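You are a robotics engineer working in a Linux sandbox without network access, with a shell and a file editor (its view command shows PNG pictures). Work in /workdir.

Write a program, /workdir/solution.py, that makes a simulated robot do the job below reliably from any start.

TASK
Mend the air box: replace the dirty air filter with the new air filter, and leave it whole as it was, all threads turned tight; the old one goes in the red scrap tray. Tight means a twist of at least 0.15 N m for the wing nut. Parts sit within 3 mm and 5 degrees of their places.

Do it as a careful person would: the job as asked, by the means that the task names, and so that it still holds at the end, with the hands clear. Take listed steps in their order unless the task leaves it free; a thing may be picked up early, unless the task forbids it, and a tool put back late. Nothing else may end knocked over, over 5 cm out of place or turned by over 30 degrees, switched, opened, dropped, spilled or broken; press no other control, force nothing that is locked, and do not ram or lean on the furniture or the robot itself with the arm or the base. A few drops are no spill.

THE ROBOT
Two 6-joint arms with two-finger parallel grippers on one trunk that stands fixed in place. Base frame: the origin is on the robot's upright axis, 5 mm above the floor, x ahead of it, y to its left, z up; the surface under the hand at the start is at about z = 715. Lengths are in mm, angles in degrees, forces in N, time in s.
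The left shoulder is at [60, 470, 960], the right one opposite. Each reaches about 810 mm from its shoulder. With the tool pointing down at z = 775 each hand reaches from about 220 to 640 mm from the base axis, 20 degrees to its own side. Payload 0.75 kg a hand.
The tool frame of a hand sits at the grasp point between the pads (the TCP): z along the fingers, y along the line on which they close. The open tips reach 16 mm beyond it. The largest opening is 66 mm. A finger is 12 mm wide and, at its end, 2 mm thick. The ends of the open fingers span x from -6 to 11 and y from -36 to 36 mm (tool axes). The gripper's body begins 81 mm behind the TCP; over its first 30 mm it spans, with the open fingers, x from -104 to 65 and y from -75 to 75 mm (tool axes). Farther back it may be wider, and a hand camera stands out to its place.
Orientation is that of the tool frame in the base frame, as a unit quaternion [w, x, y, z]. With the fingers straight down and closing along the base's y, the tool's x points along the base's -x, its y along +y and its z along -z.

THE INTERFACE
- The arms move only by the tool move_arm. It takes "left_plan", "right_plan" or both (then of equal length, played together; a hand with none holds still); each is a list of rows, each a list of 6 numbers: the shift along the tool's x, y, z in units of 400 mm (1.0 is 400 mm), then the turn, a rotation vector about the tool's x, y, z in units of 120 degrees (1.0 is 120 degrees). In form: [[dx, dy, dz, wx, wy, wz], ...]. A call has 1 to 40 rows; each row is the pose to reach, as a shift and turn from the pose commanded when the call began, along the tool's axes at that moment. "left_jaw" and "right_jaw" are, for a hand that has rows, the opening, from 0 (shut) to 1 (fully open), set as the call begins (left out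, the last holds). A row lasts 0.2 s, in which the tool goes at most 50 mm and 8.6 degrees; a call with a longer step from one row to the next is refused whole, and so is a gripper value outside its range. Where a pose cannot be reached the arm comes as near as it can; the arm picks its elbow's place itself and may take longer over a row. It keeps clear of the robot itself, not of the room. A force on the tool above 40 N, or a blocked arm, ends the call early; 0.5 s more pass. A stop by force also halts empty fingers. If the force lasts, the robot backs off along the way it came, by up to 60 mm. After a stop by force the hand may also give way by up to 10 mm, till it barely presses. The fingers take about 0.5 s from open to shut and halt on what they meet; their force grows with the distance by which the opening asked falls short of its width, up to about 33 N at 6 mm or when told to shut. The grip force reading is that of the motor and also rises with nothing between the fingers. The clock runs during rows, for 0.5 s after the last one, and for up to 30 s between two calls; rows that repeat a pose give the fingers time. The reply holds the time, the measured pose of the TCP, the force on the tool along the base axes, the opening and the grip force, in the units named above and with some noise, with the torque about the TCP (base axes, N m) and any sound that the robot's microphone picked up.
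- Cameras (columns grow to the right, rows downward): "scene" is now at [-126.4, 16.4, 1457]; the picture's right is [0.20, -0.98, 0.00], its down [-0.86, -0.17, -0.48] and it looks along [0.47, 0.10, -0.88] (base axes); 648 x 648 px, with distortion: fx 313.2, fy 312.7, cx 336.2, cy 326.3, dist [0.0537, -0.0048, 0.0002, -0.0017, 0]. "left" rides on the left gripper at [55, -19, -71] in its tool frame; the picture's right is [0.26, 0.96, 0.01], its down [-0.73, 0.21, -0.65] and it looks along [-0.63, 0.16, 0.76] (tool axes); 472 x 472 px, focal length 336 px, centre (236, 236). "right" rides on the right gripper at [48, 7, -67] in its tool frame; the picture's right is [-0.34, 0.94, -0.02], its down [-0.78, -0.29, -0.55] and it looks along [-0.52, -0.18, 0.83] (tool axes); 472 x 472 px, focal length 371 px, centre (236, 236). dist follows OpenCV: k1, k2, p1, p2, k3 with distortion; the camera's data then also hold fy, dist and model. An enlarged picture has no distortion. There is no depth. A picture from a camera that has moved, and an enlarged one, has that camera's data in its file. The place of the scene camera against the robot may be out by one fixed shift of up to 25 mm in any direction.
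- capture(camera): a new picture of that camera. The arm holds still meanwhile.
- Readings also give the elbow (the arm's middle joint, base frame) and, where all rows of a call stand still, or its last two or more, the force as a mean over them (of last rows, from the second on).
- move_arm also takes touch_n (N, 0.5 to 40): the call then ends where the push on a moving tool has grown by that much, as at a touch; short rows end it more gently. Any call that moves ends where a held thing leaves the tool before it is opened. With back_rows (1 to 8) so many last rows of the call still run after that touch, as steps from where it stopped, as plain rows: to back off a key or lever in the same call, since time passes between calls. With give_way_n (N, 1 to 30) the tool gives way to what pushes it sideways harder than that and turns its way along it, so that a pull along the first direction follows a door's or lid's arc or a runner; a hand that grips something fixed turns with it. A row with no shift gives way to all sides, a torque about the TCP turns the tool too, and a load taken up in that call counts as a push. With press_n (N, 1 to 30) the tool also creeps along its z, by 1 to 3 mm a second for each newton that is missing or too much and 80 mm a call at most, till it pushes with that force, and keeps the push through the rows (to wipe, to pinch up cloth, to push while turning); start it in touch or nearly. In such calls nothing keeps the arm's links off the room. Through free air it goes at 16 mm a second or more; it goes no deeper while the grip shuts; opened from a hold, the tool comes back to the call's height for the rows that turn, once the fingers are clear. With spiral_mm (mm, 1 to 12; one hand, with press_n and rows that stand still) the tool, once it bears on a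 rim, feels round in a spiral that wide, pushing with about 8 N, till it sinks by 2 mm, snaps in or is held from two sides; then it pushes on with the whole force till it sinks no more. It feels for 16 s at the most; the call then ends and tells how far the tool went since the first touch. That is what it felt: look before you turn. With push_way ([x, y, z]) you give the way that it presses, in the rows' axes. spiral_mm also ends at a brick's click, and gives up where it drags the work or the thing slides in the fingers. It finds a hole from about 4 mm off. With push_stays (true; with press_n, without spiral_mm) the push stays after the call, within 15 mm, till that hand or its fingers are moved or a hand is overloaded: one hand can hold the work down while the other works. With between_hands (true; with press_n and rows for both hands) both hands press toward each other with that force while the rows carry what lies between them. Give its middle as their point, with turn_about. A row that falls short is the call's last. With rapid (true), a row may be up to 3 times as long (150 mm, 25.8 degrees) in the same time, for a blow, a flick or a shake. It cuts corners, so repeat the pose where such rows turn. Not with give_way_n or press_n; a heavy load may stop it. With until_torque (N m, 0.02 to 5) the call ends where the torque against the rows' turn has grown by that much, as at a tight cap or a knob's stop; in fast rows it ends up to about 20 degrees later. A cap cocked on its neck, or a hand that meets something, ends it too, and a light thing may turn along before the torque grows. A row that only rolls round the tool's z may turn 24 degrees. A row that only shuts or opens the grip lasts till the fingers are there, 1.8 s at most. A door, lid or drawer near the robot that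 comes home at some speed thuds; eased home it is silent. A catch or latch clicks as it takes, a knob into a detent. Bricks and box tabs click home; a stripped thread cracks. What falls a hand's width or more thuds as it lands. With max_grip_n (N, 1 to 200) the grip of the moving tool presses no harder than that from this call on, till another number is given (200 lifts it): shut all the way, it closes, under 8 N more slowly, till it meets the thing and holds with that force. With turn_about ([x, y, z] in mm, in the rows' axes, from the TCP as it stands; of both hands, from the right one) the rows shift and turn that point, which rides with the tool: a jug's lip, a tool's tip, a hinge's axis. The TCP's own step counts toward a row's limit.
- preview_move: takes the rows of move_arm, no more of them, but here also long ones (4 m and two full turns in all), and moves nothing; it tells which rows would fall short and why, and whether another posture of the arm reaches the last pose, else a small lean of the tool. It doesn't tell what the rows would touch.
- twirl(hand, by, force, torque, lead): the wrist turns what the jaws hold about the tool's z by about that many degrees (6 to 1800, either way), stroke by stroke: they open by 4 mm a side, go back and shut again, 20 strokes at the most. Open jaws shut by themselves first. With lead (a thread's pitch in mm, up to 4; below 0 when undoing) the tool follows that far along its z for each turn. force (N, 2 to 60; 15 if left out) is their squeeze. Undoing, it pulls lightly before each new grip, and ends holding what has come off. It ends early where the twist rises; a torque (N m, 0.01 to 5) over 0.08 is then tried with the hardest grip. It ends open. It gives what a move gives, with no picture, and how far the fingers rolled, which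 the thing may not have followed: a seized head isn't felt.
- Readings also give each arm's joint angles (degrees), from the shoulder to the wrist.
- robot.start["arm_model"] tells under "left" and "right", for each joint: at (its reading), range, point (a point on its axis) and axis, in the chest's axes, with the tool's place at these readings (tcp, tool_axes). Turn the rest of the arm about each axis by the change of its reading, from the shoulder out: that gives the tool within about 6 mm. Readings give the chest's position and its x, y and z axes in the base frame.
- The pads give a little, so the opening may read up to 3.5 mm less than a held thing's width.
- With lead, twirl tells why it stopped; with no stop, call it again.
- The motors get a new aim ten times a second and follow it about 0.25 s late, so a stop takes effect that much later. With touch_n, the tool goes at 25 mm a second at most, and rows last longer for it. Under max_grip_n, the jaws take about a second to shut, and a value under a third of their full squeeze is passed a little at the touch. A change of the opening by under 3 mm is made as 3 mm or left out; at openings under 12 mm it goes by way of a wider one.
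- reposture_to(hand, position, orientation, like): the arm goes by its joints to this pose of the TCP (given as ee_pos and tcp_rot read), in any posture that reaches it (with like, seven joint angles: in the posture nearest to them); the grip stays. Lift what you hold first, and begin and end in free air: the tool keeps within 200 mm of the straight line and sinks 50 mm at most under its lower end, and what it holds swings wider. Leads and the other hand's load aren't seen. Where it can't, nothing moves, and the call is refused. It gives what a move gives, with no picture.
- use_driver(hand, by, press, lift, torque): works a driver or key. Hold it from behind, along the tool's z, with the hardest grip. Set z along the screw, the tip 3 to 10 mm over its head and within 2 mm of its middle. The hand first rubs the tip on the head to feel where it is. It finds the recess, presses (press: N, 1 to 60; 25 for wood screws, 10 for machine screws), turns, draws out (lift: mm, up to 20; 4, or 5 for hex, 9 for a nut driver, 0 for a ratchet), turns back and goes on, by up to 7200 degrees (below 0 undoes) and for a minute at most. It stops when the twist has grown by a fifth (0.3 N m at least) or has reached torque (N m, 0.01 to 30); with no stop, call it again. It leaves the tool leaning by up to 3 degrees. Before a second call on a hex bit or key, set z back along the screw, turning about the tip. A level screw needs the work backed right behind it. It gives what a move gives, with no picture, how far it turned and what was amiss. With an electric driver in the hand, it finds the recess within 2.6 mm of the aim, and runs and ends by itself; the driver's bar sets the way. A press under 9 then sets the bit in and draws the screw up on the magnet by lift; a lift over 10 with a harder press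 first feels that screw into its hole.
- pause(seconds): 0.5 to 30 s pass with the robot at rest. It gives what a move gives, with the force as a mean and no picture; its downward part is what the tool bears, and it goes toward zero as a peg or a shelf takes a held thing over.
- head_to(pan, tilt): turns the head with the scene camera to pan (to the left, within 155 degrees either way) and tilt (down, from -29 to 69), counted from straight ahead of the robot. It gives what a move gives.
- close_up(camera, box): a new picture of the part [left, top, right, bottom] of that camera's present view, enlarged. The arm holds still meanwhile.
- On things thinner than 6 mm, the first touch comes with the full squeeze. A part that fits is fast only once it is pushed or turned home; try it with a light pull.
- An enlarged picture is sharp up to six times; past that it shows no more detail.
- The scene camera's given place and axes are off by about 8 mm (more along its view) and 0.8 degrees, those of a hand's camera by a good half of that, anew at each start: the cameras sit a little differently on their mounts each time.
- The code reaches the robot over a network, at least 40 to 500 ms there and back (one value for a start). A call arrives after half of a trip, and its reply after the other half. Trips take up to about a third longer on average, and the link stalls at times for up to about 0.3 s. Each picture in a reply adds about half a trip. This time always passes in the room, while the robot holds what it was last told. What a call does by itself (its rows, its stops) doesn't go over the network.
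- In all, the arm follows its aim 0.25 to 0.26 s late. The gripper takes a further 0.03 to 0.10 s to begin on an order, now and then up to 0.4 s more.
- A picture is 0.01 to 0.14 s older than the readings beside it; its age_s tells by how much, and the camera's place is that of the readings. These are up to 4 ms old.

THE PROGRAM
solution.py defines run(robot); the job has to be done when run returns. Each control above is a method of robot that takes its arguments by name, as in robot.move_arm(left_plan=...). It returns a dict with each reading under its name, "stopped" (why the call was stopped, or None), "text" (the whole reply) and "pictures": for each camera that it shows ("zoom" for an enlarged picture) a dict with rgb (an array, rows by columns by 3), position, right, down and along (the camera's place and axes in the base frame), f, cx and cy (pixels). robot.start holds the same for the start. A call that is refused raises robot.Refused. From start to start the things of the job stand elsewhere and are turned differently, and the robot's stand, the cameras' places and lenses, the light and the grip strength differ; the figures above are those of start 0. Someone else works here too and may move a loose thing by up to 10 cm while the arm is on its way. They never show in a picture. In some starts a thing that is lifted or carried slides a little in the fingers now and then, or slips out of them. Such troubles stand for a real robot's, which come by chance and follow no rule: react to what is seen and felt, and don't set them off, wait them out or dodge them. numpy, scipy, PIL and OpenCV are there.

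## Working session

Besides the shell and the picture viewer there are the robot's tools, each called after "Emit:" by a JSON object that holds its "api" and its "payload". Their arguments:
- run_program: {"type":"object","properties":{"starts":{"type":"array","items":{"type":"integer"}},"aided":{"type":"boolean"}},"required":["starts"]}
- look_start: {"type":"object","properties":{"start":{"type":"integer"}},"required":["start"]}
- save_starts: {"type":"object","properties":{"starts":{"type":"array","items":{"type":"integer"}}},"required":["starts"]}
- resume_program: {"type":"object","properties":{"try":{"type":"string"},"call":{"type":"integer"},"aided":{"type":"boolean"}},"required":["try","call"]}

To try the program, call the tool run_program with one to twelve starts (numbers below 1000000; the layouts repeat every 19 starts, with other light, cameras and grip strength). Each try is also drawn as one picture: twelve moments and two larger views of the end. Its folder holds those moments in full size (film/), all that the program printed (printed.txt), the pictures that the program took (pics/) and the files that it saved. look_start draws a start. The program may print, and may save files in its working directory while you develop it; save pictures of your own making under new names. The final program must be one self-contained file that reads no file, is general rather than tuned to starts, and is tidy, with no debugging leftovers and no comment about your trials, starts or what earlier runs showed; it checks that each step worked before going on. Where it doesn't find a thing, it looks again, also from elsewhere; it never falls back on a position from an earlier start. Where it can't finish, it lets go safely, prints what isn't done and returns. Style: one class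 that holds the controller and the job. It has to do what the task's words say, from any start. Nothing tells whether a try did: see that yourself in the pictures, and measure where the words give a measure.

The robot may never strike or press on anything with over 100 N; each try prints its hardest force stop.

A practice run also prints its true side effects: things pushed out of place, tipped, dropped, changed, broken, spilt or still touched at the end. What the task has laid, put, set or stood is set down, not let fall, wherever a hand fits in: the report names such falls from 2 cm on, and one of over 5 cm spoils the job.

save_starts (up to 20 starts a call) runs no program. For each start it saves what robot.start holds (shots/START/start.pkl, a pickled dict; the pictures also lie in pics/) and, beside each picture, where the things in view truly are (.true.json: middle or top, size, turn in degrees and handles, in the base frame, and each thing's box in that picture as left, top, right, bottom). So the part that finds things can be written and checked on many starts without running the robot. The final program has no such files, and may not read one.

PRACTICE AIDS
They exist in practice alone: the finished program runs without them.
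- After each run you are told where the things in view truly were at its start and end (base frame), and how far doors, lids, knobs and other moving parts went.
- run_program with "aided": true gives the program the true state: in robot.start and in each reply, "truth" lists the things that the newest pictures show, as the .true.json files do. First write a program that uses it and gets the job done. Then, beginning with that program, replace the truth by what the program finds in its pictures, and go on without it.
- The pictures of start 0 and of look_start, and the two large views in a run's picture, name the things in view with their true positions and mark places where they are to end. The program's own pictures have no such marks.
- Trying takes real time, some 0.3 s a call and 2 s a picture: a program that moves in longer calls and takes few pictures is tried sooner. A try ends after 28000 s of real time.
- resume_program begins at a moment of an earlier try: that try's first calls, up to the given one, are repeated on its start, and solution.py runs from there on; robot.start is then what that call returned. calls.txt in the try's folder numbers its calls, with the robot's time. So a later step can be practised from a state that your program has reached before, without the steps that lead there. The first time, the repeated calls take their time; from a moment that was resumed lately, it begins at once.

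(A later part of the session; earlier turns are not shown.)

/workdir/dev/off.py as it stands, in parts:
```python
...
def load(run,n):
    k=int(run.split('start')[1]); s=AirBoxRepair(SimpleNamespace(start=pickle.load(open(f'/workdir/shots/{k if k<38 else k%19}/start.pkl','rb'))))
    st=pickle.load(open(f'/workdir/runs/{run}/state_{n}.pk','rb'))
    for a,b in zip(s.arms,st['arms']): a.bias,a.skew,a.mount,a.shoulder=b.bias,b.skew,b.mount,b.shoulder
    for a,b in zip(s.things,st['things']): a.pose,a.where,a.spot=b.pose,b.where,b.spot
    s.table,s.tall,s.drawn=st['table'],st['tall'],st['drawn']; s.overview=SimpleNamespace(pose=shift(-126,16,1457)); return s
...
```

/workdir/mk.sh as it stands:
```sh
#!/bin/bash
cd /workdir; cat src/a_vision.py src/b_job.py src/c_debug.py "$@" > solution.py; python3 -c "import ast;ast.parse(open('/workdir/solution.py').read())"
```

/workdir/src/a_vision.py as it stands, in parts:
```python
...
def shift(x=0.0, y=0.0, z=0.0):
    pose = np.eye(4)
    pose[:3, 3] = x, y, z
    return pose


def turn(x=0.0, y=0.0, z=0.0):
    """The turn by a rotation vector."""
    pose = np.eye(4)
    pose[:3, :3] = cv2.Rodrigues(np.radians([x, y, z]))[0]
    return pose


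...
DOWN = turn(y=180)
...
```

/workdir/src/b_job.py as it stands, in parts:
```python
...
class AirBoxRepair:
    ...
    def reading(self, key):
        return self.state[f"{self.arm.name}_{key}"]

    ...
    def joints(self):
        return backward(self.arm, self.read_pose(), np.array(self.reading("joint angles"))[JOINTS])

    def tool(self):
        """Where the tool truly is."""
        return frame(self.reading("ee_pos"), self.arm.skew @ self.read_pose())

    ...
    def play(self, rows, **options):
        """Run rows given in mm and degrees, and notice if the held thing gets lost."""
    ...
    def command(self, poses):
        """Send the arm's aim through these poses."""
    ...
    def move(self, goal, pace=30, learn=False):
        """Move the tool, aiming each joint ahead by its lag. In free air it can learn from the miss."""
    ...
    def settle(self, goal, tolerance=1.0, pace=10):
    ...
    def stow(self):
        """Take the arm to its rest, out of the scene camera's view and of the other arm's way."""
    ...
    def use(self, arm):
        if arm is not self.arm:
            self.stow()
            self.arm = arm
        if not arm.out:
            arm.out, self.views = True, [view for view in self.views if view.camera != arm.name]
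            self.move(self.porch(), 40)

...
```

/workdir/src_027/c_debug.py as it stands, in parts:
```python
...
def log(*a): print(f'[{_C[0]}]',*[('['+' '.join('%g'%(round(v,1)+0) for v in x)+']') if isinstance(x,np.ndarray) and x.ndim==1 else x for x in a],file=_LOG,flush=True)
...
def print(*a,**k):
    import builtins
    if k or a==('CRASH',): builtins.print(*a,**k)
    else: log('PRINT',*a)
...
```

```bash
cd /workdir && cat > dev/tr.py <<'EOF'
import pickle,sys,numpy as np
f=lambda v,k=2:' '.join(('%'+'%d.%df'%(k+3,k))%x for x in v)
for r in pickle.load(open(f'/workdir/runs/{sys.argv[1]}/trace.pk','rb')):
    if int(sys.argv[2])<=r['c']<=int(sys.argv[3]):
        J=[1,2,4]
        print(r['c'],r['by'][:6],'q',f(r['q1'][J],0),'want',f((r['qt']-r['q0'])[J]),'got',f((r['q1']-r['q0'])[J]),'aim-q',f((r['qa']-r['q1'])[J]),'b',f(r['bias'][:,[1,2]].ravel(),1),'miss',f(r['miss'],1),'F',f(r['F'],0))
EOF
python3 dev/tr.py 027_start17 405 416; python3 dev/tr.py 027_start12 35 44;  python3 dev/tr.py 027_start12 345 353; python3 dev/tr.py 027_start13 450 458; python3 dev/tr.py 027_start16 563 571
```

```text
405 use q   2  93  83 want 33.39 -28.47 -1.46 got 32.63 -27.71 -1.16 aim-q  0.71 -1.32 -0.10 b -0.0  0.2 -0.0  0.1 miss -4.3  2.5  0.9 F  -9   8  -5
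406 travel q  62  32  71 want 60.85 -64.03 -10.53 got 59.70 -61.31 -11.54 aim-q  0.79 -3.28  1.20 b -0.0  0.2 -0.0  0.1 miss -2.7  3.0 -2.9 F -17  21  -0
408 settle q  68  29  64 want  5.73 -3.02 -7.09 got  6.27 -3.07 -7.60 aim-q -0.90 -0.51  0.08 b -0.0  0.2 -0.0  0.1 miss  0.7  0.2 -5.5 F   6  -9   3
409 settle q  67  31  64 want -0.54  0.05  0.51 got -1.29  1.51  0.39 aim-q -2.60 -1.31  0.42 b -0.1  0.3 -0.3  0.1 miss -1.6  2.8 -0.4 F  19 -23  -5
411 settle q  64  38  59 want -2.53  6.76 -5.12 got -2.92  7.60 -5.44 aim-q -2.93 -0.68  0.13 b -0.1  0.3 -0.3  0.1 miss -0.8  1.2 -0.6 F  19 -23  -4
412 lower q  65  36  59 want  2.04 -3.27  1.07 got  1.49 -2.22  0.87 aim-q  0.03 -1.71  0.57 b  0.0  0.1 -0.2 -0.1 miss -1.5  1.5 -0.1 F -16  20   2
413 lower q  66  36  59 want  0.89 -0.97 -0.21 got  0.48 -0.29 -0.21 aim-q -0.11 -1.35 -0.05 b  0.0  0.1 -0.2 -0.1 miss -1.3  1.1  0.4 F -15  19   4
414 lower q  67  33  61 want  2.18 -3.45  0.97 got  1.88 -2.97  1.39 aim-q -0.22 -1.14 -0.05 b  0.0  0.1 -0.2 -0.1 miss -2.2  1.5 -0.2 F -16  19   3
415 lower q  68  32  60 want  0.71 -0.45 -0.85 got  0.60 -0.46 -0.59 aim-q -0.43 -0.64 -0.31 b  0.0  0.1 -0.2 -0.1 miss -0.6  0.1  1.1 F  -9  11   4
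416 lower q  69  28  62 want  2.07 -3.24  0.99 got  1.31 -3.86  1.70 aim-q  0.22 -0.04 -0.34 b  0.0  0.1 -0.2 -0.1 miss  1.0 -2.4 11.9 F -22  27   6
35 travel q  58  28  91 want  2.02 -1.44 -0.23 got  2.69 -2.49 -0.04 aim-q -0.98  0.25 -0.43 b  0.0  0.0  0.0  0.0 miss  0.9  1.7 -1.3 F  -3   0   2
37 settle q  62  29  86 want  2.81  1.63 -5.12 got  3.41  1.49 -5.19 aim-q -0.93  0.17 -0.17 b  0.0  0.0  0.0  0.0 miss -0.2 -0.5 -5.7 F   6   7   4
38 settle q  61  30  86 want -0.61  0.13  0.07 got -1.17  0.94  0.06 aim-q -2.74 -0.71  0.31 b -0.1  0.0 -0.3  0.1 miss -1.4 -1.1  1.5 F  16  18  -2
40 settle q  62  30  85 want  1.61 -1.17  0.01 got  1.30 -0.55 -0.52 aim-q -0.17 -1.52  0.57 b  0.1 -0.1 -0.2 -0.2 miss  0.1  0.2  0.0 F -18 -19   0
41 lower q  63  29  85 want  0.47 -0.06 -0.19 got  1.05 -0.99 -0.22 aim-q -0.93 -0.23 -0.07 b  0.2 -0.4 -0.0 -0.3 miss  1.4  1.7 -1.2 F   8   8   4
42 lower q  63  29  85 want  0.03  0.55  0.04 got  0.39  0.60  0.22 aim-q -0.70 -0.34 -0.04 b  0.2 -0.4 -0.0 -0.3 miss -0.5 -1.8 -4.1 F -17 -19  -0
43 lower q  65  28  85 want  0.49 -0.02 -0.81 got  1.40 -1.05 -0.50 aim-q -1.25  0.31 -0.42 b  0.2 -0.4 -0.0 -0.3 miss  1.0 -0.1 -4.1 F   9   9   3
44 lower q  65  28  85 want  0.03  0.89 -0.86 got -0.09 -0.04 -0.26 aim-q -1.57  0.64 -0.70 b  0.2 -0.4 -0.0 -0.3 miss  1.3  1.2  6.1 F -16 -17  -1
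345 travel q  50  53  77 want -0.95 -0.94  1.89 got -0.61 -1.18  2.02 aim-q -3.36 -0.16 -0.09 b  0.0  0.4 -0.4  0.2 miss  0.1 -0.2 -2.1 F  -0   1  -6
346 travel q  51  52  77 want  0.06 -0.51 -0.28 got  0.07 -0.61 -0.11 aim-q -0.70 -0.30 -0.12 b  0.0  0.4 -0.4  0.2 miss -0.7  1.0  0.3 F -20  -9  -0
348 settle q  58  54  68 want  6.75  2.82 -9.51 got  6.98  2.20 -8.89 aim-q -0.92  0.84 -0.85 b  0.0  0.4 -0.4  0.2 miss  0.2  0.4  0.7 F   5   2   3
349 lower q  58  55  67 want  0.17  0.60 -1.01 got  0.19  0.74 -1.30 aim-q -0.82  0.36 -0.21 b -0.0  0.5 -0.5  0.5 miss  0.0  0.3 -0.9 F   6   3   2
350 lower q  58  55  66 want  0.47 -0.17 -0.17 got  0.17  0.09 -0.48 aim-q -0.50 -0.54 -0.19 b -0.0  0.5 -0.5  0.5 miss  0.8  0.0  1.7 F -13  -6   4
351 lower q  58  55  66 want  0.79 -0.31 -0.14 got  0.50 -0.25 -0.57 aim-q -0.51 -0.34 -0.06 b -0.0  0.5 -0.5  0.5 miss  2.2  0.7  2.6 F  -7  -4   4
352 lower q  59  55  65 want  0.80 -0.13 -0.00 got  0.26 -0.00 -0.62 aim-q -0.26 -0.40  0.33 b -0.0  0.5 -0.5  0.5 miss  3.0  1.8  4.8 F   5   2   3
353 withdr q  55  56  68 want -3.66  0.19  3.47 got -3.90  1.04  2.72 aim-q -2.85 -0.36  0.68 b -0.0  0.5 -0.5  0.5 miss -0.8 -0.9 -1.8 F  19  10  -6
450 travel q  63  29  83 want -4.28 -0.37  3.59 got -3.83 -1.02  4.19 aim-q -4.24  0.09 -0.61 b -0.6  0.2 -0.7  0.5 miss -0.6 -0.3 -1.3 F  -4  -2  -8
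451 travel q  37  79  56 want -26.02 49.74 -26.85 got -26.16 49.90 -26.97 aim-q -3.23  0.38 -0.77 b -0.6  0.2 -0.7  0.5 miss  0.1 -0.1  0.7 F  12  15  -5
453 settle q  40  80  51 want  3.69  0.86 -4.28 got  3.29  1.36 -4.91 aim-q -0.54  0.03 -0.27 b -0.6  0.2 -0.7  0.5 miss -0.5  0.7  1.6 F   2   2   4
454 lower q  41  80  52 want  0.72 -0.43  0.24 got  0.26 -0.10  0.53 aim-q -0.30 -0.99 -0.18 b -0.5  0.1 -0.5  0.3 miss -1.5 -1.0  2.5 F  -5  -7   4
455 lower q  41  80  51 want  0.95 -0.23 -0.87 got  0.55  0.04 -1.25 aim-q -0.36 -0.93 -0.25 b -0.5  0.1 -0.5  0.3 miss -0.6  1.6  2.8 F  -7  -9   4
456 lower q  42  80  50 want  0.90 -0.19 -0.20 got  0.61 -0.05 -0.68 aim-q -0.47 -0.80 -0.15 b -0.5  0.1 -0.5  0.3 miss  0.1  2.1  2.4 F  -6  -9   3
457 lower q  42  80  50 want  0.80 -0.07 -0.09 got  0.50 -0.17 -0.42 aim-q -0.46 -0.56 -0.30 b -0.5  0.1 -0.5  0.3 miss  0.6  3.0  3.6 F  -3  -4   3
458 withdr q  38  81  53 want -4.45  1.04  3.47 got -4.87  1.46  3.38 aim-q -2.85 -0.12  0.20 b -0.5  0.1 -0.5  0.3 miss -1.3 -0.4  2.0 F   9  14  -6
564 settle q  56  50  60 want  8.16 -10.16  1.43 got  8.04 -9.57  1.31 aim-q -0.11 -1.47  0.50 b  0.1 -0.1  0.1  0.2 miss -0.4  2.1 -2.1 F -12  20   2
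566 settle q  58  49  59 want  1.39 -1.21 -0.72 got  1.43 -1.07 -1.03 aim-q -0.22 -1.28  0.05 b  0.2 -0.3  0.1  0.0 miss  0.5 -0.0 -1.0 F -10  21   3
567 lower q  58  48  59 want  1.03 -1.32  0.41 got  0.90 -1.07  0.30 aim-q -0.07 -1.45  0.59 b  0.2 -0.4  0.1  0.0 miss -1.1 -0.1  0.1 F -12  22   2
568 lower q  59  47  59 want  0.47 -0.16 -0.32 got  0.55 -0.53 -0.27 aim-q -0.28 -0.83 -0.17 b  0.2 -0.4  0.1  0.0 miss -0.2 -1.7  1.3 F -12  21   3
569 lower q  60  47  59 want  0.78 -0.93  0.40 got  0.60 -0.51  0.32 aim-q -0.02 -1.63  0.56 b  0.2 -0.4  0.1  0.0 miss -1.7  0.5 -0.4 F -10  21   3
570 lower q  60  46  59 want  0.49 -0.38 -0.28 got  0.79 -1.20  0.09 aim-q -0.50 -0.38 -0.49 b  0.2 -0.4  0.1  0.0 miss -0.1 -2.1  1.3 F -12  21   3
571 lower q  60  45  59 want  0.02  0.86 -0.72 got -0.03 -0.06  0.02 aim-q -1.55  0.96 -0.85 b  0.2 -0.4  0.1  0.0 miss  0.6 -2.1  5.4 F   5  -9   2
```

```bash
cd /workdir && cat > /tmp/t.py <<'EOF'
import pickle,glob,numpy as np,cv2
R=pickle.load(open('runs/027_start18/trace.pk','rb'))+pickle.load(open('runs/027_start18/trace.pk','rb'))[:0]
R2=pickle.load(open('runs/027_start11/trace.pk','rb'))
im=np.full((600,1500,3),255,np.uint8)
for row,RR in enumerate((R,R2)):
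  for r in RR:
    J=r['J']/np.radians(1); tau=J[:3].T@np.array(r['F'])/1000+J[3:].T@np.array(r['T'])/199.7
    e=r['qa']-r['q1']; d=r['qt']-r['q0']
    for j in range(5):
        sx=[150,35,50,120,120][j]; sy=[40,25,30,150,150][j]; off=[0,1.8,.4,0,0][j]
        cv2.circle(im,(int(150+300*j+np.clip((e[j]+off)*sx,-145,145)),int(150+300*row+np.clip(tau[j]*sy,-145,145))),1,(255,0,0) if d[j]>.05 else (0,0,255) if d[j]<-.05 else (0,160,0),-1)
        cv2.rectangle(im,(300*j,300*row),(300*j+300,300*row+300),0,1)
  print(np.median([r['q1'] for r in RR],0))
cv2.imwrite('/tmp/m.png',im)
EOF
python3 /tmp/t.py
```

```text
[36.65935527 38.00611011 77.6131047   0.16298088 61.35455945 -3.39881997]
[ 40.23902805  34.27160154  85.50251339  -4.89293284  62.48662773
 -41.14116896]
```

View /tmp/m.png

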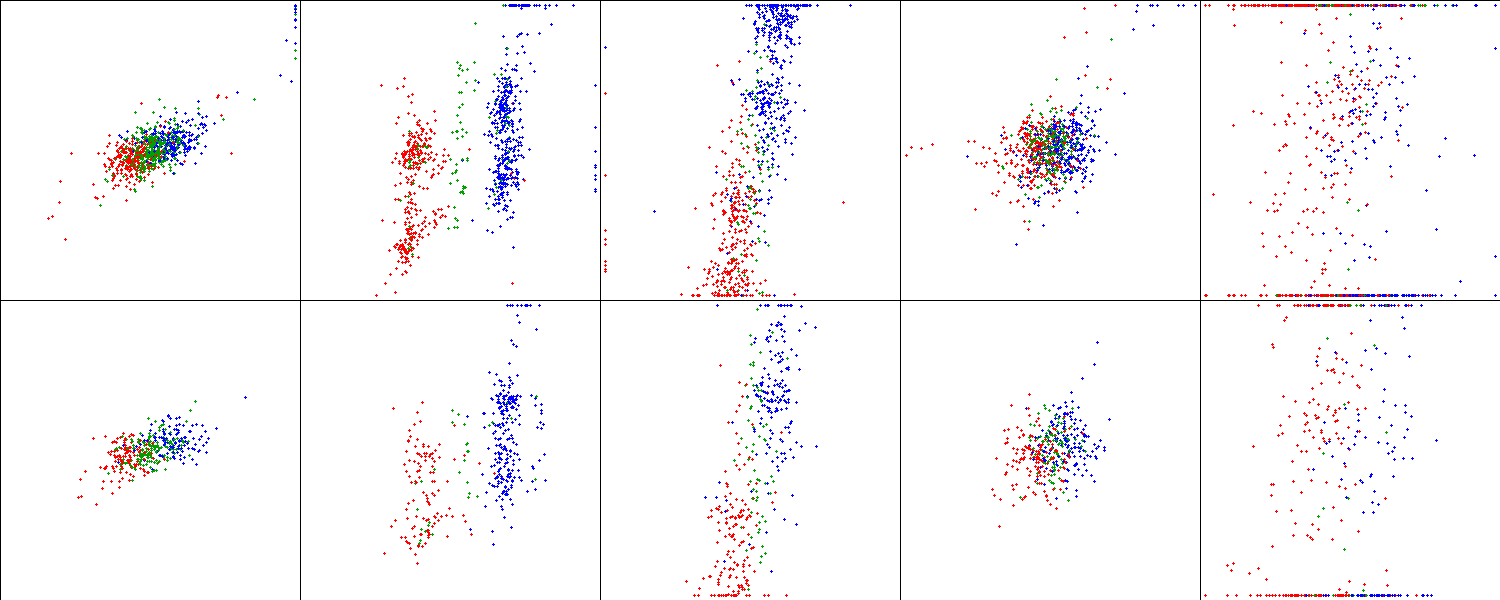

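```bash
cd /workdir && cat > /tmp/x2.py <<'EOF'
def _main(s):
    s.box.pose=shift(400,0,715); out=[]
    for a in s.arms: s.arm=a; s.stow()
    s.arm=s.arms[1]; s.use(s.arms[0]); a=s.arm; rng=np.random.default_rng(0)
    for k in range(6):
        s.play([[0.]*6]); log('still',np.array2string(s.joints(),precision=2),s.reading('joint angles'),s.reading('ee_pos'),s.reading('tcp_rot'))
    for d in (400,500,565,590):
      for rep in range(4):
        for v in (0,1):
            b=np.radians(rng.uniform(-60,-45)); z=850; r=np.sqrt(d*d-(z+200-a.shoulder[2])**2)
            goal=shift(a.shoulder[0]+r*np.cos(b),a.shoulder[1]+r*np.sin(b),z)@turn(z=rng.uniform(-60,60))@DOWN
            s.move(shift(z=60)@goal); s.settle(shift(z=27)@goal,2); M=[]; F=[]
            h=(s.tool()-goal)[2,3]; aims=np.linspace(h,-5,8)
            for k,aim in enumerate(aims[1:]):
                if v==0 or k==0: s.move(shift(z=aim)@goal,2.5)
                else: s.command([shift(z=(aims[1]-h)*p)@a.command for p in (.5,1)])
                M.append((s.tool()-shift(z=aim)@goal)[:3,3]); F.append(s.reading('wrist_force')[2])
            out.append((d,v,np.array(M),F))
    _pk.dump(out,open('low.pk','wb')); log(a.shoulder)
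EOF
./mk.sh /tmp/x2.py
```

```text
(no output)
```

Emit:
{"api": "run_program", "payload": {"starts": [12,16], "aided": true}}

```text
start 12: the program ran to its end; ended at 489 s after 302 calls; force stops 0; side effects: none; picture: runs/028_start12/film.png
truly, at the start (base frame, mm): black air box middle [472.0, -32.0, 758.0], turned -36.0 degrees; new air filter middle [598.0, -306.0, 741.0], turned -180.0 degrees; grey air box cover middle [472.0, -32.0, 786.0], turned -36.0 degrees; wing nut middle [420.0, 5.0, 801.0], turned -36.0 degrees; wing nut middle [524.0, -70.0, 801.0], turned -36.0 degrees; scrap top [364.0, 243.0, 717.0], turned -66.0 degrees; red scrap tray middle [364.0, 243.0, 730.0], turned -66.0 degrees; air box leaflet middle [590.0, 386.0, 846.0], turned -82.0 degrees; T-handle scraper middle [835.0, 199.0, 907.0], turned -177.0 degrees; valve spring middle [684.0, -133.0, 732.0], turned -37.0 degrees
truly, at the end (base frame, mm): black air box middle [472.0, -32.0, 758.0], turned -36.0 degrees; new air filter middle [598.0, -306.0, 741.0], turned -180.0 degrees; grey air box cover middle [472.0, -32.0, 786.0], turned -36.0 degrees; wing nut middle [420.0, 5.0, 801.0], turned -36.0 degrees; wing nut middle [524.0, -70.0, 801.0], turned -36.0 degrees; scrap top [364.0, 243.0, 717.0], turned -66.0 degrees; red scrap tray middle [364.0, 243.0, 730.0], turned -66.0 degrees; valve spring middle [684.0, -133.0, 732.0], turned -37.0 degrees; yellow cloth middle [437.0, -574.0, 730.0], its own corners [[373.0, -519.0, 713.0], [421.0, -605.0, 713.0], [536.0, -645.0, 713.0], [545.0, -532.0, 722.0]], 24% lying open

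start 16: the program ran to its end; ended at 475 s after 308 calls; force stops 0; side effects: none; picture: runs/028_start16/film.png
truly, at the start (base frame, mm): black air box middle [429.0, 88.0, 764.0], turned -79.0 degrees; new air filter middle [618.0, -152.0, 746.0], turned -78.0 degrees; grey air box cover middle [429.0, 88.0, 791.0], turned -79.0 degrees; wing nut middle [417.0, 151.0, 807.0], turned -79.0 degrees; wing nut middle [440.0, 25.0, 807.0], turned -79.0 degrees; scrap top [421.0, 428.0, 722.0], turned -107.0 degrees; red scrap tray middle [421.0, 428.0, 736.0], turned -107.0 degrees; air box leaflet middle [633.0, 490.0, 852.0], turned -88.0 degrees; T-handle scraper middle [856.0, 294.0, 913.0], turned 179.0 degrees; cream-handled pick middle [860.0, 268.0, 912.0], turned -4.0 degrees; cylinder head middle [870.0, 429.0, 958.0], turned -88.0 degrees
truly, at the end (base frame, mm): black air box middle [429.0, 88.0, 764.0], turned -79.0 degrees; new air filter middle [618.0, -152.0, 746.0], turned -78.0 degrees; grey air box cover middle [429.0, 88.0, 791.0], turned -79.0 degrees; wing nut middle [417.0, 151.0, 807.0], turned -79.0 degrees; wing nut middle [440.0, 25.0, 807.0], turned -79.0 degrees; scrap top [421.0, 428.0, 722.0], turned -107.0 degrees; valve spring middle [687.0, -38.0, 737.0], turned -117.0 degrees; yellow cloth middle [404.0, -448.0, 736.0], its own corners [[344.0, -389.0, 719.0], [386.0, -478.0, 719.0], [498.0, -526.0, 719.0], [515.0, -414.0, 728.0]], 24% lying open
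```

```bash
cd /workdir && grep -v poor runs/028_start16/log.txt | cut -c1-200 | head -12; python3 - <<'EOF'
import pickle,numpy as np
np.set_printoptions(precision=1,suppress=True,linewidth=200)
o=sum((pickle.load(open(f'runs/028_start{s}/low.pk','rb')) for s in (12,16)),[])
for d in (400,500,565,590):
    for v in (0,1):
        M=np.array([x[2] for x in o if x[:2]==(d,v)]); F=np.array([x[3] for x in o if x[:2]==(d,v)])
        print(d,v,'xy rms',np.sqrt((M[...,:2]**2).sum(2).mean(0)),'z rms',np.sqrt((M[...,2]**2).mean(0)),'max dz step %.1f'%np.diff(M[...,2],axis=1).max(),'max growth %.1f'%(M[...,2]-M[:,:1,2]).max(),'F',F.min(),F.max())
EOF
```

```text
[8] still [53.75  4.04 91.21 -0.01 85.04 53.71] [53.8, 4.0, 0.0, 91.2, 0.0, 85.0, 53.7] [283.9, 164.6, 1028.0] [-0.001, 0.0, 1.0, 0.002]
[9] still [53.75  4.04 91.21 -0.01 85.04 53.71] [53.8, 4.0, 0.0, 91.2, 0.0, 85.0, 53.7] [283.9, 164.6, 1028.0] [-0.001, 0.0, 1.0, 0.002]
[10] still [53.75  4.04 91.21 -0.01 85.04 53.71] [53.8, 4.0, 0.0, 91.2, 0.0, 85.0, 53.7] [283.9, 164.6, 1028.0] [-0.001, 0.0, 1.0, 0.002]
[11] still [53.75  4.04 91.21 -0.01 85.04 53.71] [53.8, 4.0, 0.0, 91.2, 0.0, 85.0, 53.7] [283.9, 164.6, 1028.0] [-0.001, 0.0, 1.0, 0.002]
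[12] still [53.75  4.04 91.21 -0.01 85.04 53.71] [53.8, 4.0, 0.0, 91.2, 0.0, 85.0, 53.7] [283.9, 164.6, 1028.0] [-0.001, 0.0, 1.0, 0.002]
[13] still [53.75  4.04 91.21 -0.01 85.04 53.71] [53.8, 4.0, 0.0, 91.2, 0.0, 85.0, 53.7] [283.9, 164.6, 1028.0] [-0.001, 0.0, 1.0, 0.002]
[308] [60.1 469.7 960.1]
[308] END real 255 cpu 4
400 0 xy rms [0.5 0.6 0.5 0.6 0.7 0.8 1. ] z rms [0.7 0.3 0.6 0.5 0.5 0.6 0.4] max dz step 1.3 max growth 1.5 F 2.8 6.5
400 1 xy rms [0.8 0.7 0.7 0.9 0.9 1.  1. ] z rms [0.4 0.4 0.3 0.5 0.6 0.6 0.4] max dz step 1.1 max growth 1.4 F 3.9 6.9
500 0 xy rms [0.9 1.  1.3 1.  1.5 0.8 1.4] z rms [1.3 0.8 1.7 0.9 1.3 0.6 1.8] max dz step 4.6 max growth 4.6 F -1.3 5.7
500 1 xy rms [1.1 1.3 1.9 2.3 2.3 2.3 2.5] z rms [1.  1.  1.9 2.2 2.1 2.2 2. ] max dz step 2.9 max growth 5.0 F -0.7 5.7
565 0 xy rms [1.1 0.9 0.8 0.6 0.7 0.9 1. ] z rms [1.7 2.4 1.6 1.5 1.2 1.1 1.9] max dz step 4.1 max growth 5.5 F -2.9 5.9
565 1 xy rms [0.9 1.8 1.8 2.  2.  2.1 2.3] z rms [1.2 1.8 2.  2.8 2.9 3.7 4.5] max dz step 3.9 max growth 12.0 F -1.0 5.7
590 0 xy rms [1.1 2.2 2.2 1.3 2.2 1.5 1.7] z rms [1.8 3.7 3.7 2.8 3.9 3.  3.4] max dz step 12.1 max growth 8.6 F -5.2 4.8
590 1 xy rms [1.9 2.  2.3 2.1 2.2 2.2 2.3] z rms [1.8 2.8 2.9 2.5 3.4 4.1 4.9] max dz step 4.0 max growth 8.3 F -1.8 5.9
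```

```bash
cd /workdir && ls && wc -l src/*.py && cat src/a_vision.py
```

```text
dev
mk.sh
pics
runs
shots
solution.py
src
src_018
src_027
start0
  423 src/a_vision.py
 1128 src/b_job.py
  107 src/c_debug.py
 1658 total
"""Replace the air filter of an air box with two soft arms.

Things are known by their shape: a model is a list of convex parts whose outlines are matched to
edges in the pictures. Poses are 4x4 matrices in the base frame, in mm; angles are in degrees.
"""
import itertools
from contextlib import suppress
from types import SimpleNamespace

import cv2
import numpy as np
from numpy.linalg import inv, norm
from scipy.linalg import block_diag
from scipy.spatial.transform import Rotation


# ---------------------------------------------------------------- geometry

def shift(x=0.0, y=0.0, z=0.0):
    pose = np.eye(4)
    pose[:3, 3] = x, y, z
    return pose


def turn(x=0.0, y=0.0, z=0.0):
    """The turn by a rotation vector."""
    pose = np.eye(4)
    pose[:3, :3] = cv2.Rodrigues(np.radians([x, y, z]))[0]
    return pose


def frame(position, axes):
    pose = shift(*position)
    pose[:3, :3] = Rotation.from_matrix(np.asarray(axes)[:3, :3]).as_matrix()
    return pose


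def apply(pose, points):
    return np.asarray(points, float) @ pose[:3, :3].T + pose[:3, 3]


def turn_of(pose):
    return Rotation.from_matrix(pose[:3, :3]).as_rotvec(degrees=True)


def yaw_of(pose):
    return np.degrees(np.arctan2(pose[1, 0], pose[0, 0]))


def tilt_of(pose):
    return np.degrees(np.arccos(np.clip(pose[2, 2], -1, 1)))


def level(pose):
    return shift(*pose[:3, 3]) @ turn(z=yaw_of(pose))


def nudged(pose, change, pivot=None):
    """The pose shifted by change[:3] and turned by change[3:] about a pivot, all in base axes."""
    pivot = pose[:3, 3] if pivot is None else pivot
    return shift(*(pivot + change[:3])) @ turn(*change[3:]) @ shift(*-pivot) @ pose


def blend(first, second, part):
    return nudged(first, part * np.r_[second[:3, 3] - first[:3, 3], turn_of(second @ inv(first))])


def apart(first, second):
    """The level distance between two poses."""
    return norm(first[:2, 3] - second[:2, 3])


def wrap(angle, period=360):
    return (angle + period / 2) % period - period / 2


# ---------------------------------------------------------------- shapes

LIGHT, DARK, BLUE, YELLOW, RED, CONTRAST = range(6)


def prism(half_length, half_width, radius, bottom, top, x=0.0):
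    """Corner points of an upright prism over a rounded rectangle."""
    angles = np.radians((np.arange(4)[:, None] * 90 + np.linspace(0.01, 89.99, 7)).ravel())
    rays = np.c_[np.cos(angles), np.sin(angles)]
    ring = np.sign(rays) * [half_length - radius, half_width - radius] + radius * rays + [x, 0]
    return np.array([[*point, z] for z in (bottom, top) for point in ring])


def wing(side):
    profile = ((5.9, 1.0), (11.1, 3.1), (15.4, 10.8), (14.5, 16.9), (9.2, 16.9), (5.3, 8.1))
    return np.array([[side * x, y, z] for x, z in profile for y in (-1.4, 1.4)])


def fingers(opening):
    """Both fingers in the tool frame: their ends have outlines, the rest only hides."""
    def piece(side, *cuts):
        return np.array([[x, side * (opening / 2 + y), z] for z, xs, ys in cuts for x in xs for y in ys])

    tip, neck = (16, (0.3, 10), (0, 1.5)), (-8, (-7.6, 15.3), (1.9, 11.3))
    collar, root = (-7, (-9, 17), (0, 13)), (-60, (-30, 20), (0, 55))
    return [part for side in (1, -1)
            for part in ((piece(side, tip, neck), DARK, 0), (piece(side, collar, root), None, 1))]


def placed(model, pose, cue=True):
    """The model moved to a pose; without cue it only hides what lies behind it."""
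    return [(apply(pose, points), look if cue else None, layer) for points, look, layer in model]


def corners(model, pose=np.eye(4)):
    return apply(pose, np.vstack([part[0] for part in model]))


def resting(model, attitude):
    """The model turned to an attitude, with its middle over the origin and its lowest point level with it."""
    middle = apply(attitude, [0, 0, corners(model)[:, 2].max() / 2])
    return shift(*-middle[:2], -corners(model, attitude)[:, 2].min()) @ attitude


# A part is (corner points, how it stands out from what is behind it, layer).
# It hides the outlines of the other parts up to its own layer.
BASE = [(prism(109.7, 59.5, 1, 0, 10), BLUE, 0), (prism(82, 43, 12.5, 10, 40), None, 1)]
WALL = [(prism(82, 43, 12.5, 10, 40), DARK, 1.2)]
INSIDE = [(prism(78.8, 39.6, 9, 40, 40), DARK, 1.5), (prism(14.5, 14.5, 14.5, 14, 14), DARK, 2)]
FILTER = [(prism(45.8, 23.5, 23.5, 0, 5), RED, 3), (prism(43, 21, 21, 5, 50), None, 3),
          (prism(45.8, 23.5, 23.5, 50.2, 55.2), RED, 4)]
COVER = [(prism(82, 43, 12.5, 0, 40), None, 5), (prism(82, 42.8, 12.5, 40, 40), CONTRAST, 6),
         (prism(14.9, 14.9, 14.9, 40, 66), DARK, 10), (prism(11.3, 11.3, 11.3, 66, 66), DARK, 11)]
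HOLES = [(prism(4.1, 4.1, 4.1, 40, 40, x), DARK, 7) for x in (-64, 64)]
STUD = [(np.vstack([prism(3, 3, 3, 3, 10), prism(2, 2, 2, 11, 11)]), CONTRAST, 8),
        (prism(3.5, 3.5, 3.5, 1, 2.5), None, 8)]
NUT = [(prism(6.8, 6.8, 6.8, 0.2, 8.4), YELLOW, 9), (wing(1), YELLOW, 9), (wing(-1), YELLOW, 9)]
LUMP = [(prism(7, 7, 7, 1, 11), YELLOW, 0)]  # a nut that lies any way up
TRAY = [(np.vstack([prism(76, 56, 10, 0, 0), prism(79.3, 59.3, 10, 33, 35)]), RED, 0)]
DECK = [(prism(86, 600, 1, 835, 835, 86), None, 0)]  # the robot's own, in the base frame
PALM = [(points, None, 0) for points in (prism(23, 76, 5, -108, -78), prism(34, 34, 34, -260, -85),
                                         prism(42, 25, 10, -140, -85, -64), prism(23, 22, 10, -82, -58, 43))]


# ---------------------------------------------------------------- vision

def picture(data, camera, whole=None):
    """A picture with one plane for each way in which a part can stand out; whole is what it enlarges."""
    colours = cv2.split(cv2.GaussianBlur(np.float32(data["rgb"]), (0, 0), 1.0))
    red, green, blue = colours
    total = red + green + blue + 30
    light = np.log(total)
    glare = np.clip(3.3 * cv2.morphologyEx(light, cv2.MORPH_TOPHAT, np.ones((21, 21))) - 0.33, 0, 1)
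    glare *= np.clip((np.minimum(red, green) - 140) / 50, 0, 1)
    planes = [light, -light, 3 * (blue - red) / total, 2 * (red + green - 2 * blue) / total + 0.6 * glare,
              3 * (red - green) / total]
    axes = np.transpose([data["right"], data["down"], data["along"]])
    pic = SimpleNamespace(camera=camera, colours=colours, planes=planes, clear=np.ones_like(light), focal=data["f"],
                          centre=np.array([data["cx"], data["cy"]]) - 0.5, pose=frame(data["position"], axes), fix=np.eye(4))
    pic.whole = whole or pic
    scale = pic.focal / pic.whole.focal
    pic.clear = cv2.warpAffine(pic.whole.clear, np.c_[scale * np.eye(2), pic.centre - scale * pic.whole.centre],
                               light.shape[::-1], borderMode=cv2.BORDER_REPLICATE)
    return pic


def moved(pic, change):
    """A copy of the picture with its camera's pose corrected."""
    return SimpleNamespace(**{**vars(pic), "pose": change @ pic.pose, "fix": change @ pic.fix, "clear": pic.clear.copy()})


def project(pic, points):
    seen = apply(inv(pic.pose), points)
    return seen[..., :2] / np.maximum(seen[..., 2:], 1.0) * pic.focal + pic.centre


def sample(plane, pixels):
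    """Values of a plane at pixels of any shape; zero outside of the picture."""
    flat = np.float32(pixels).reshape(-1, 2)
    rows = np.resize(flat, (len(flat) // 1024 + 1, 1024, 2))
    return cv2.remap(plane, rows, None, cv2.INTER_LINEAR).ravel()[:len(flat)].reshape(pixels.shape[:-1])


def silhouette(pic, points):
    pixels = np.int32(np.clip(project(pic, points), -20000, 20000))
    return cv2.fillConvexPoly(np.zeros(pic.clear.shape, np.uint8), cv2.convexHull(pixels), 1) > 0


def hide(pic, model, pose):
    """Leave out of all matching what lies behind this model."""
    for points, _, _ in placed(model, pose):
        pic.clear[silhouette(pic, points)] = 0


def outline(model, eye, spacing):
    """Points on the visible outlines of a model, the outlines' directions there, and their cues."""
    facing = Rotation.align_vectors([[0, 0, 1]], [-eye / norm(eye)])[0].as_matrix()

    def flatten(points):
        rays = (points - eye) @ facing.T
        return np.float32(rays[:, :2] / np.maximum(rays[:, 2:], 1.0) * norm(eye))

    rings = [points[cv2.convexHull(flatten(points), returnPoints=False).ravel()] for points, _, _ in model]
    flats = [flatten(ring) for ring in rings]
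    found = []
    for ring, flat, (_, cue, layer) in zip(rings, flats, model):
        if cue is None:
            continue
        lengths = norm(np.roll(flat, -1, 0) - flat, axis=1)
        ends = np.cumsum(lengths)
        number = int((ends[-1] + 40) / spacing)
        marks = (np.arange(number) + 0.5) / number * ends[-1]
        side = np.searchsorted(ends, marks)
        ways = (np.roll(ring, -1, 0) - ring)[side]
        points = ring[side] + ways * (1 - (ends[side] - marks) / lengths[side])[:, None]
        covers = [other for other, part in zip(flats, model) if other is not flat and part[2] >= layer]
        keep = np.array([all(cv2.pointPolygonTest(other, spot.tolist(), True) < -0.7 for other in covers)
                         for spot in flatten(points)])
        found.append((points[keep], (ways / norm(ways, axis=1)[:, None])[keep], np.full(keep.sum(), cue)))
    return [np.concatenate(column) for column in zip(*found)]


def traced(pic, model, pose, spacing=3):
    """The outline at a pose: its points, their pixels, the outward normals there and the cues."""
    points, ways, cues = outline(model, apply(inv(pose), pic.pose[:3, 3]), spacing)
    pixels = project(pic, apply(pose, points))
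    along = project(pic, apply(pose, points + 0.1 * ways)) - pixels
    normals = along[:, ::-1] * [1, -1] / (norm(along, axis=1)[:, None] + 1e-9)
    return points, pixels, normals, cues


def steps(pic, cues, inside, outside):
    """How much more the inside pixels show each cue than the outside ones; cues go by the first axis."""
    result = np.zeros(inside.shape[:-1], np.float32)
    for cue in np.unique(cues):
        rises = [sample(pic.planes[plane], inside[cues == cue]) - sample(pic.planes[plane], outside[cues == cue])
                 for plane in ((LIGHT, RED) if cue == CONTRAST else (cue,))]
        result[cues == cue] = norm(rises, axis=0) if cue == CONTRAST else rises[0]
    return result


def nearest_edges(pic, model, pose, reach):
    """For each outline point in view: the best edge within reach, with its normal and weight."""
    points, pixels, normals, cues = traced(pic, model, pose)
    seen = sample(pic.clear, pixels - 4 * normals) * sample(pic.clear, pixels + 4 * normals) > 0.99
    points, pixels, normals, cues = points[seen], pixels[seen], normals[seen], cues[seen]
    if not seen.any():
        return points, pixels, normals, cues
    offsets = np.arange(-reach - 1, reach + 2)
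    across = normals[:, None, None]
    spots = pixels[:, None, None] + across * offsets[:, None, None] + across[..., ::-1] * [[-1, 1], [0, 0], [1, -1]]
    slope = norm([(sample(plane, spots - across) - sample(plane, spots + across)).mean(2) for plane in pic.colours],
                 axis=0)
    inside, outside = spots[:, 1:-1] - 3 * across, spots[:, 1:-1] + 3 * across
    middle = slope[:, 1:-1]
    strength = np.tanh(steps(pic, cues, inside, outside).mean(2) / 0.2) * np.clip((middle - 2) / 6, 0, 1)
    strength *= (middle >= slope[:, :-2]) & (middle > slope[:, 2:])
    strength *= (sample(pic.clear, inside) * sample(pic.clear, outside)).min(2) > 0.99
    best = (strength * middle ** 0.2 * np.exp(-0.5 * (offsets[1:-1] / reach) ** 2)).argmax(1)
    rows = np.arange(len(best))
    before, peak, after = (slope[rows, best + k] for k in range(3))
    offset = offsets[best + 1] + np.clip(0.5 * (before - after) / np.minimum(before - 2 * peak + after, -1e-6), -1, 1)
    return points, pixels + normals * offset[:, None], normals, np.clip(2.5 * strength[rows, best] - 0.25, 0, 1)


def fit(pics, model, guess, doubt, reaches=(8, 5, 3, 3)):
    """Refine a pose in one or more pictures; doubt is the guess's error in x, y, z and about them.

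    Returns the pose and the share of the outline in view that lies on an edge.
    """
    change, prior = np.zeros(6), np.diag(np.array(doubt, float) ** -2)
    for reach in reaches:
        found = [nearest_edges(pic, model, nudged(guess, change), reach) for pic in pics]
        weights = np.concatenate([each[3] for each in found])
        if len(weights) < 6:
            return guess, 0.0

        def misses(trial):
            pose = nudged(guess, trial)
            return np.concatenate([((project(pic, apply(pose, points)) - edges) * normals).sum(1)
                                   for pic, (points, edges, normals, _) in zip(pics, found)])

        for round_ in range(4):
            miss = misses(change)
            slopes = np.array([misses(change + 1e-3 * unit) - miss for unit in np.eye(6)]) / 1e-3
            spread = max(reach / (2 + round_), 1.0)
            trust = weights / (1 + (miss / spread) ** 2) ** 2 / spread ** 2
            change -= np.linalg.solve(slopes * trust @ slopes.T + prior, slopes @ (trust * miss) + prior @ change)
    expected = max(len(weights) + 2, sum(len(traced(pic, model, guess)[0]) for pic in pics) / 4)
    return nudged(guess, change), ((abs(misses(change)) < 1.8) * weights).sum() / expected


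def merits(pic, model, guess, shifts, step):
    """For each shift of a guess: how much of its outline shows its cues, and how much of it counts."""
    points, _, normals, cues = traced(pic, model, guess, 4 + 1.5 * step)
    points = apply(guess, points)
    pixels = project(pic, points[:, None] + shifts)
    gap = np.maximum(0.8 * step * pic.focal / norm(points - pic.pose[:3, 3], axis=1), 1.5)
    inside, outside = (pixels + sign * (normals * gap[:, None])[:, None] for sign in (-1, 1))
    seen = sample(pic.clear, inside) * sample(pic.clear, outside) > 0.99
    merit = np.tanh(steps(pic, cues, inside, outside) / 0.4) * np.where(cues == CONTRAST, 0.5, 1)[:, None]
    return (merit * seen).sum(0), seen.sum(0) + 0.2 * len(points) + 1


def search(pics, model, guesses, span, step, keep=4):
    """The most likely few poses among the guesses shifted level by up to span."""
    line = np.arange(-(span // step), span // step + 1) * step
    shifts = np.array([[x, y, 0.0] for x in line for y in line])
    ranked = []
    for guess in guesses:
        scores = np.divide(*np.sum([merits(pic, model, guess, shifts, step) for pic in pics], axis=0))
        ranked += [(scores[k], shift(*shifts[k]) @ guess) for k in np.argsort(-scores)[:12 * keep]]
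    chosen = []
    for _, pose in sorted(ranked, key=lambda entry: -entry[0]):
        if all(norm((pose - other)[:3, 3]) > 2.5 * step or norm(turn_of(pose @ inv(other))) > 25 for other in chosen):
            chosen.append(pose)
            if len(chosen) == keep:
                break
    return chosen


def match(pics, model, guesses, span, step, doubt, keep=4):
    """The best fitting pose near the guesses, and its quality; the first guess wins unless clearly beaten."""
    scale = pics[0].focal / norm(guesses[0][:3, 3] - pics[0].pose[:3, 3])
    reaches = [reach for reach in (20, 12) if reach < 3 * step * scale] + [8, 5, 3, 3]
    fits = [fit(pics, model, start, doubt, reaches) for start in search(pics, model, guesses, span, step, keep)]
    first = fit(pics, model, guesses[0], doubt)
    return max([first] + fits, key=lambda result: result[1] + 0.06 * (result is first))


def turned(pose, most, step):
    """The pose itself and its turns about the upright, by up to most either way."""
    return [nudged(pose, np.r_[0, 0, 0, 0, 0, yaw]) for yaw in sorted(np.arange(-most, most + 1, step), key=abs)]


# ---------------------------------------------------------------- arm kinematics

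DOWN = turn(y=180)
JOINTS = [0, 1, 3, 4, 5, 6]  # the third of the seven readings is no joint
TOOL_LENGTH = 199.7          # from the wrist to the TCP
EASY_REACH, FULL_REACH = 590, 599  # from the shoulder to the wrist
ROLL_LIMIT = 170


def forward(arm, angles):
    """The tool's pose at these joint angles, and its Jacobian."""
    chain, axes, pivots = arm.chest, [], []
    for joint, angle in zip(JOINTS, angles):
        axis, pivot = np.array(arm.model["axis"][joint]), np.array(arm.model["point"][joint])
        axes.append(chain[:3, :3] @ axis)
        pivots.append(apply(chain, pivot))
        chain = chain @ shift(*pivot) @ turn(*(axis / norm(axis) * (angle - arm.model["at"][joint]))) @ shift(*-pivot)
    pose = chain @ arm.tip
    return pose, np.radians(np.c_[np.cross(axes, pose[:3, 3] - pivots), TOOL_LENGTH * np.array(axes)].T)


def backward(arm, pose, angles):
    """The joint angles for a pose, next to the given ones."""
    for _ in range(30):
        reached, jacobian = forward(arm, angles)
        miss = np.r_[(pose - reached)[:3, 3], TOOL_LENGTH * np.radians(turn_of(pose @ inv(reached)))]
        if norm(miss) < 0.01:
            break
        change = np.linalg.solve(jacobian.T @ jacobian + 1e-3 * np.eye(6), jacobian.T @ miss)
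        angles = angles + change * min(1, 10 / abs(change).max())
    return angles


def lag(arm, angles, ways):
    """Where weight and friction leave each joint against its aim, after moving down (-1) or up (1)."""
    upper, fore = np.sin(np.radians([angles[1] + 11.3, angles[1] + angles[2]])) - [0, 1]
    falling = arm.bias[0] + [-0.13, -1.59 - 1.67 * upper - 0.72 * fore, -0.8, -0.15, -0.24, -0.17]
    rising = arm.bias[1] + [0.13, 0.07 - 0.41 * upper - 0.12 * fore, 0.03, 0.16, 0.28, 0.13]
    return (falling + rising + ways * (rising - falling)) / 2


def lean_of(pose):
    """The smallest turn that takes the upright to the pose's z."""
    axis = np.cross([0, 0, 1], pose[:3, 2])
    return axis / (norm(axis) + 1e-12) * tilt_of(pose)


def stance(arm, pose):
    """A tool pose as the wrist's place from the shoulder, its bearing, the lean and the roll against the bearing."""
    wrist = apply(pose, [0, 0, -TOOL_LENGTH]) - arm.shoulder
    bearing, lean = np.degrees(np.arctan2(wrist[1], wrist[0])), lean_of(pose @ DOWN)
    return wrist, bearing, lean, wrap(yaw_of(turn(*-lean) @ pose @ DOWN) - bearing)


def within_reach(arm, pose, pivot=None):
    """The pose, leaned toward the shoulder about a pivot as far as the arm needs."""
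    for _ in range(240):
        wrist = stance(arm, pose)[0]
        if norm(wrist) <= FULL_REACH:
            break
        pose = nudged(pose, np.r_[0, 0, 0, wrist[1], -wrist[0], 0] * 0.25 / norm(wrist[:2]), pivot)
    return pose


def path(arm, start, goal, pace):
    """Poses on which the wrist goes straight and rolls the way that avoids its limit."""
    (wrist, bearing, lean, roll), (wrist_end, bearing_end, lean_end, roll_end) = stance(arm, start), stance(arm, goal)
    swing = wrap(bearing_end - bearing) + np.clip(roll_end, -ROLL_LIMIT - 3, ROLL_LIMIT + 3) - roll
    count = int(max(norm((goal - start)[:3, 3]) / pace, abs(swing) / 7, norm(lean_end - lean) / 3)) + 1
    return [shift(*(arm.shoulder + wrist + part * (wrist_end - wrist))) @ turn(*(lean + part * (lean_end - lean)))
            @ turn(z=bearing + roll + part * swing) @ DOWN @ shift(z=TOOL_LENGTH)
            for part in np.arange(1, count + 1) / count]


# ---------------------------------------------------------------- the table from above

CELL = 5
GRID = np.dstack(np.meshgrid(np.arange(0, 850, CELL), np.arange(-750, 750, CELL)))


def cells(points):
    return (np.asarray(points)[..., :2] - GRID[0, 0]) / CELL


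def footprint(points):
    patch = np.zeros(GRID.shape[:2], np.uint8)
    return cv2.fillConvexPoly(patch, cv2.convexHull(np.int32(cells(points).round())), 1) > 0


def grown(chart, margin):
    size = 2 * round(margin / CELL) + 1
    return cv2.dilate(np.float32(chart), cv2.getStructuringElement(cv2.MORPH_ELLIPSE, (size, size)))
```

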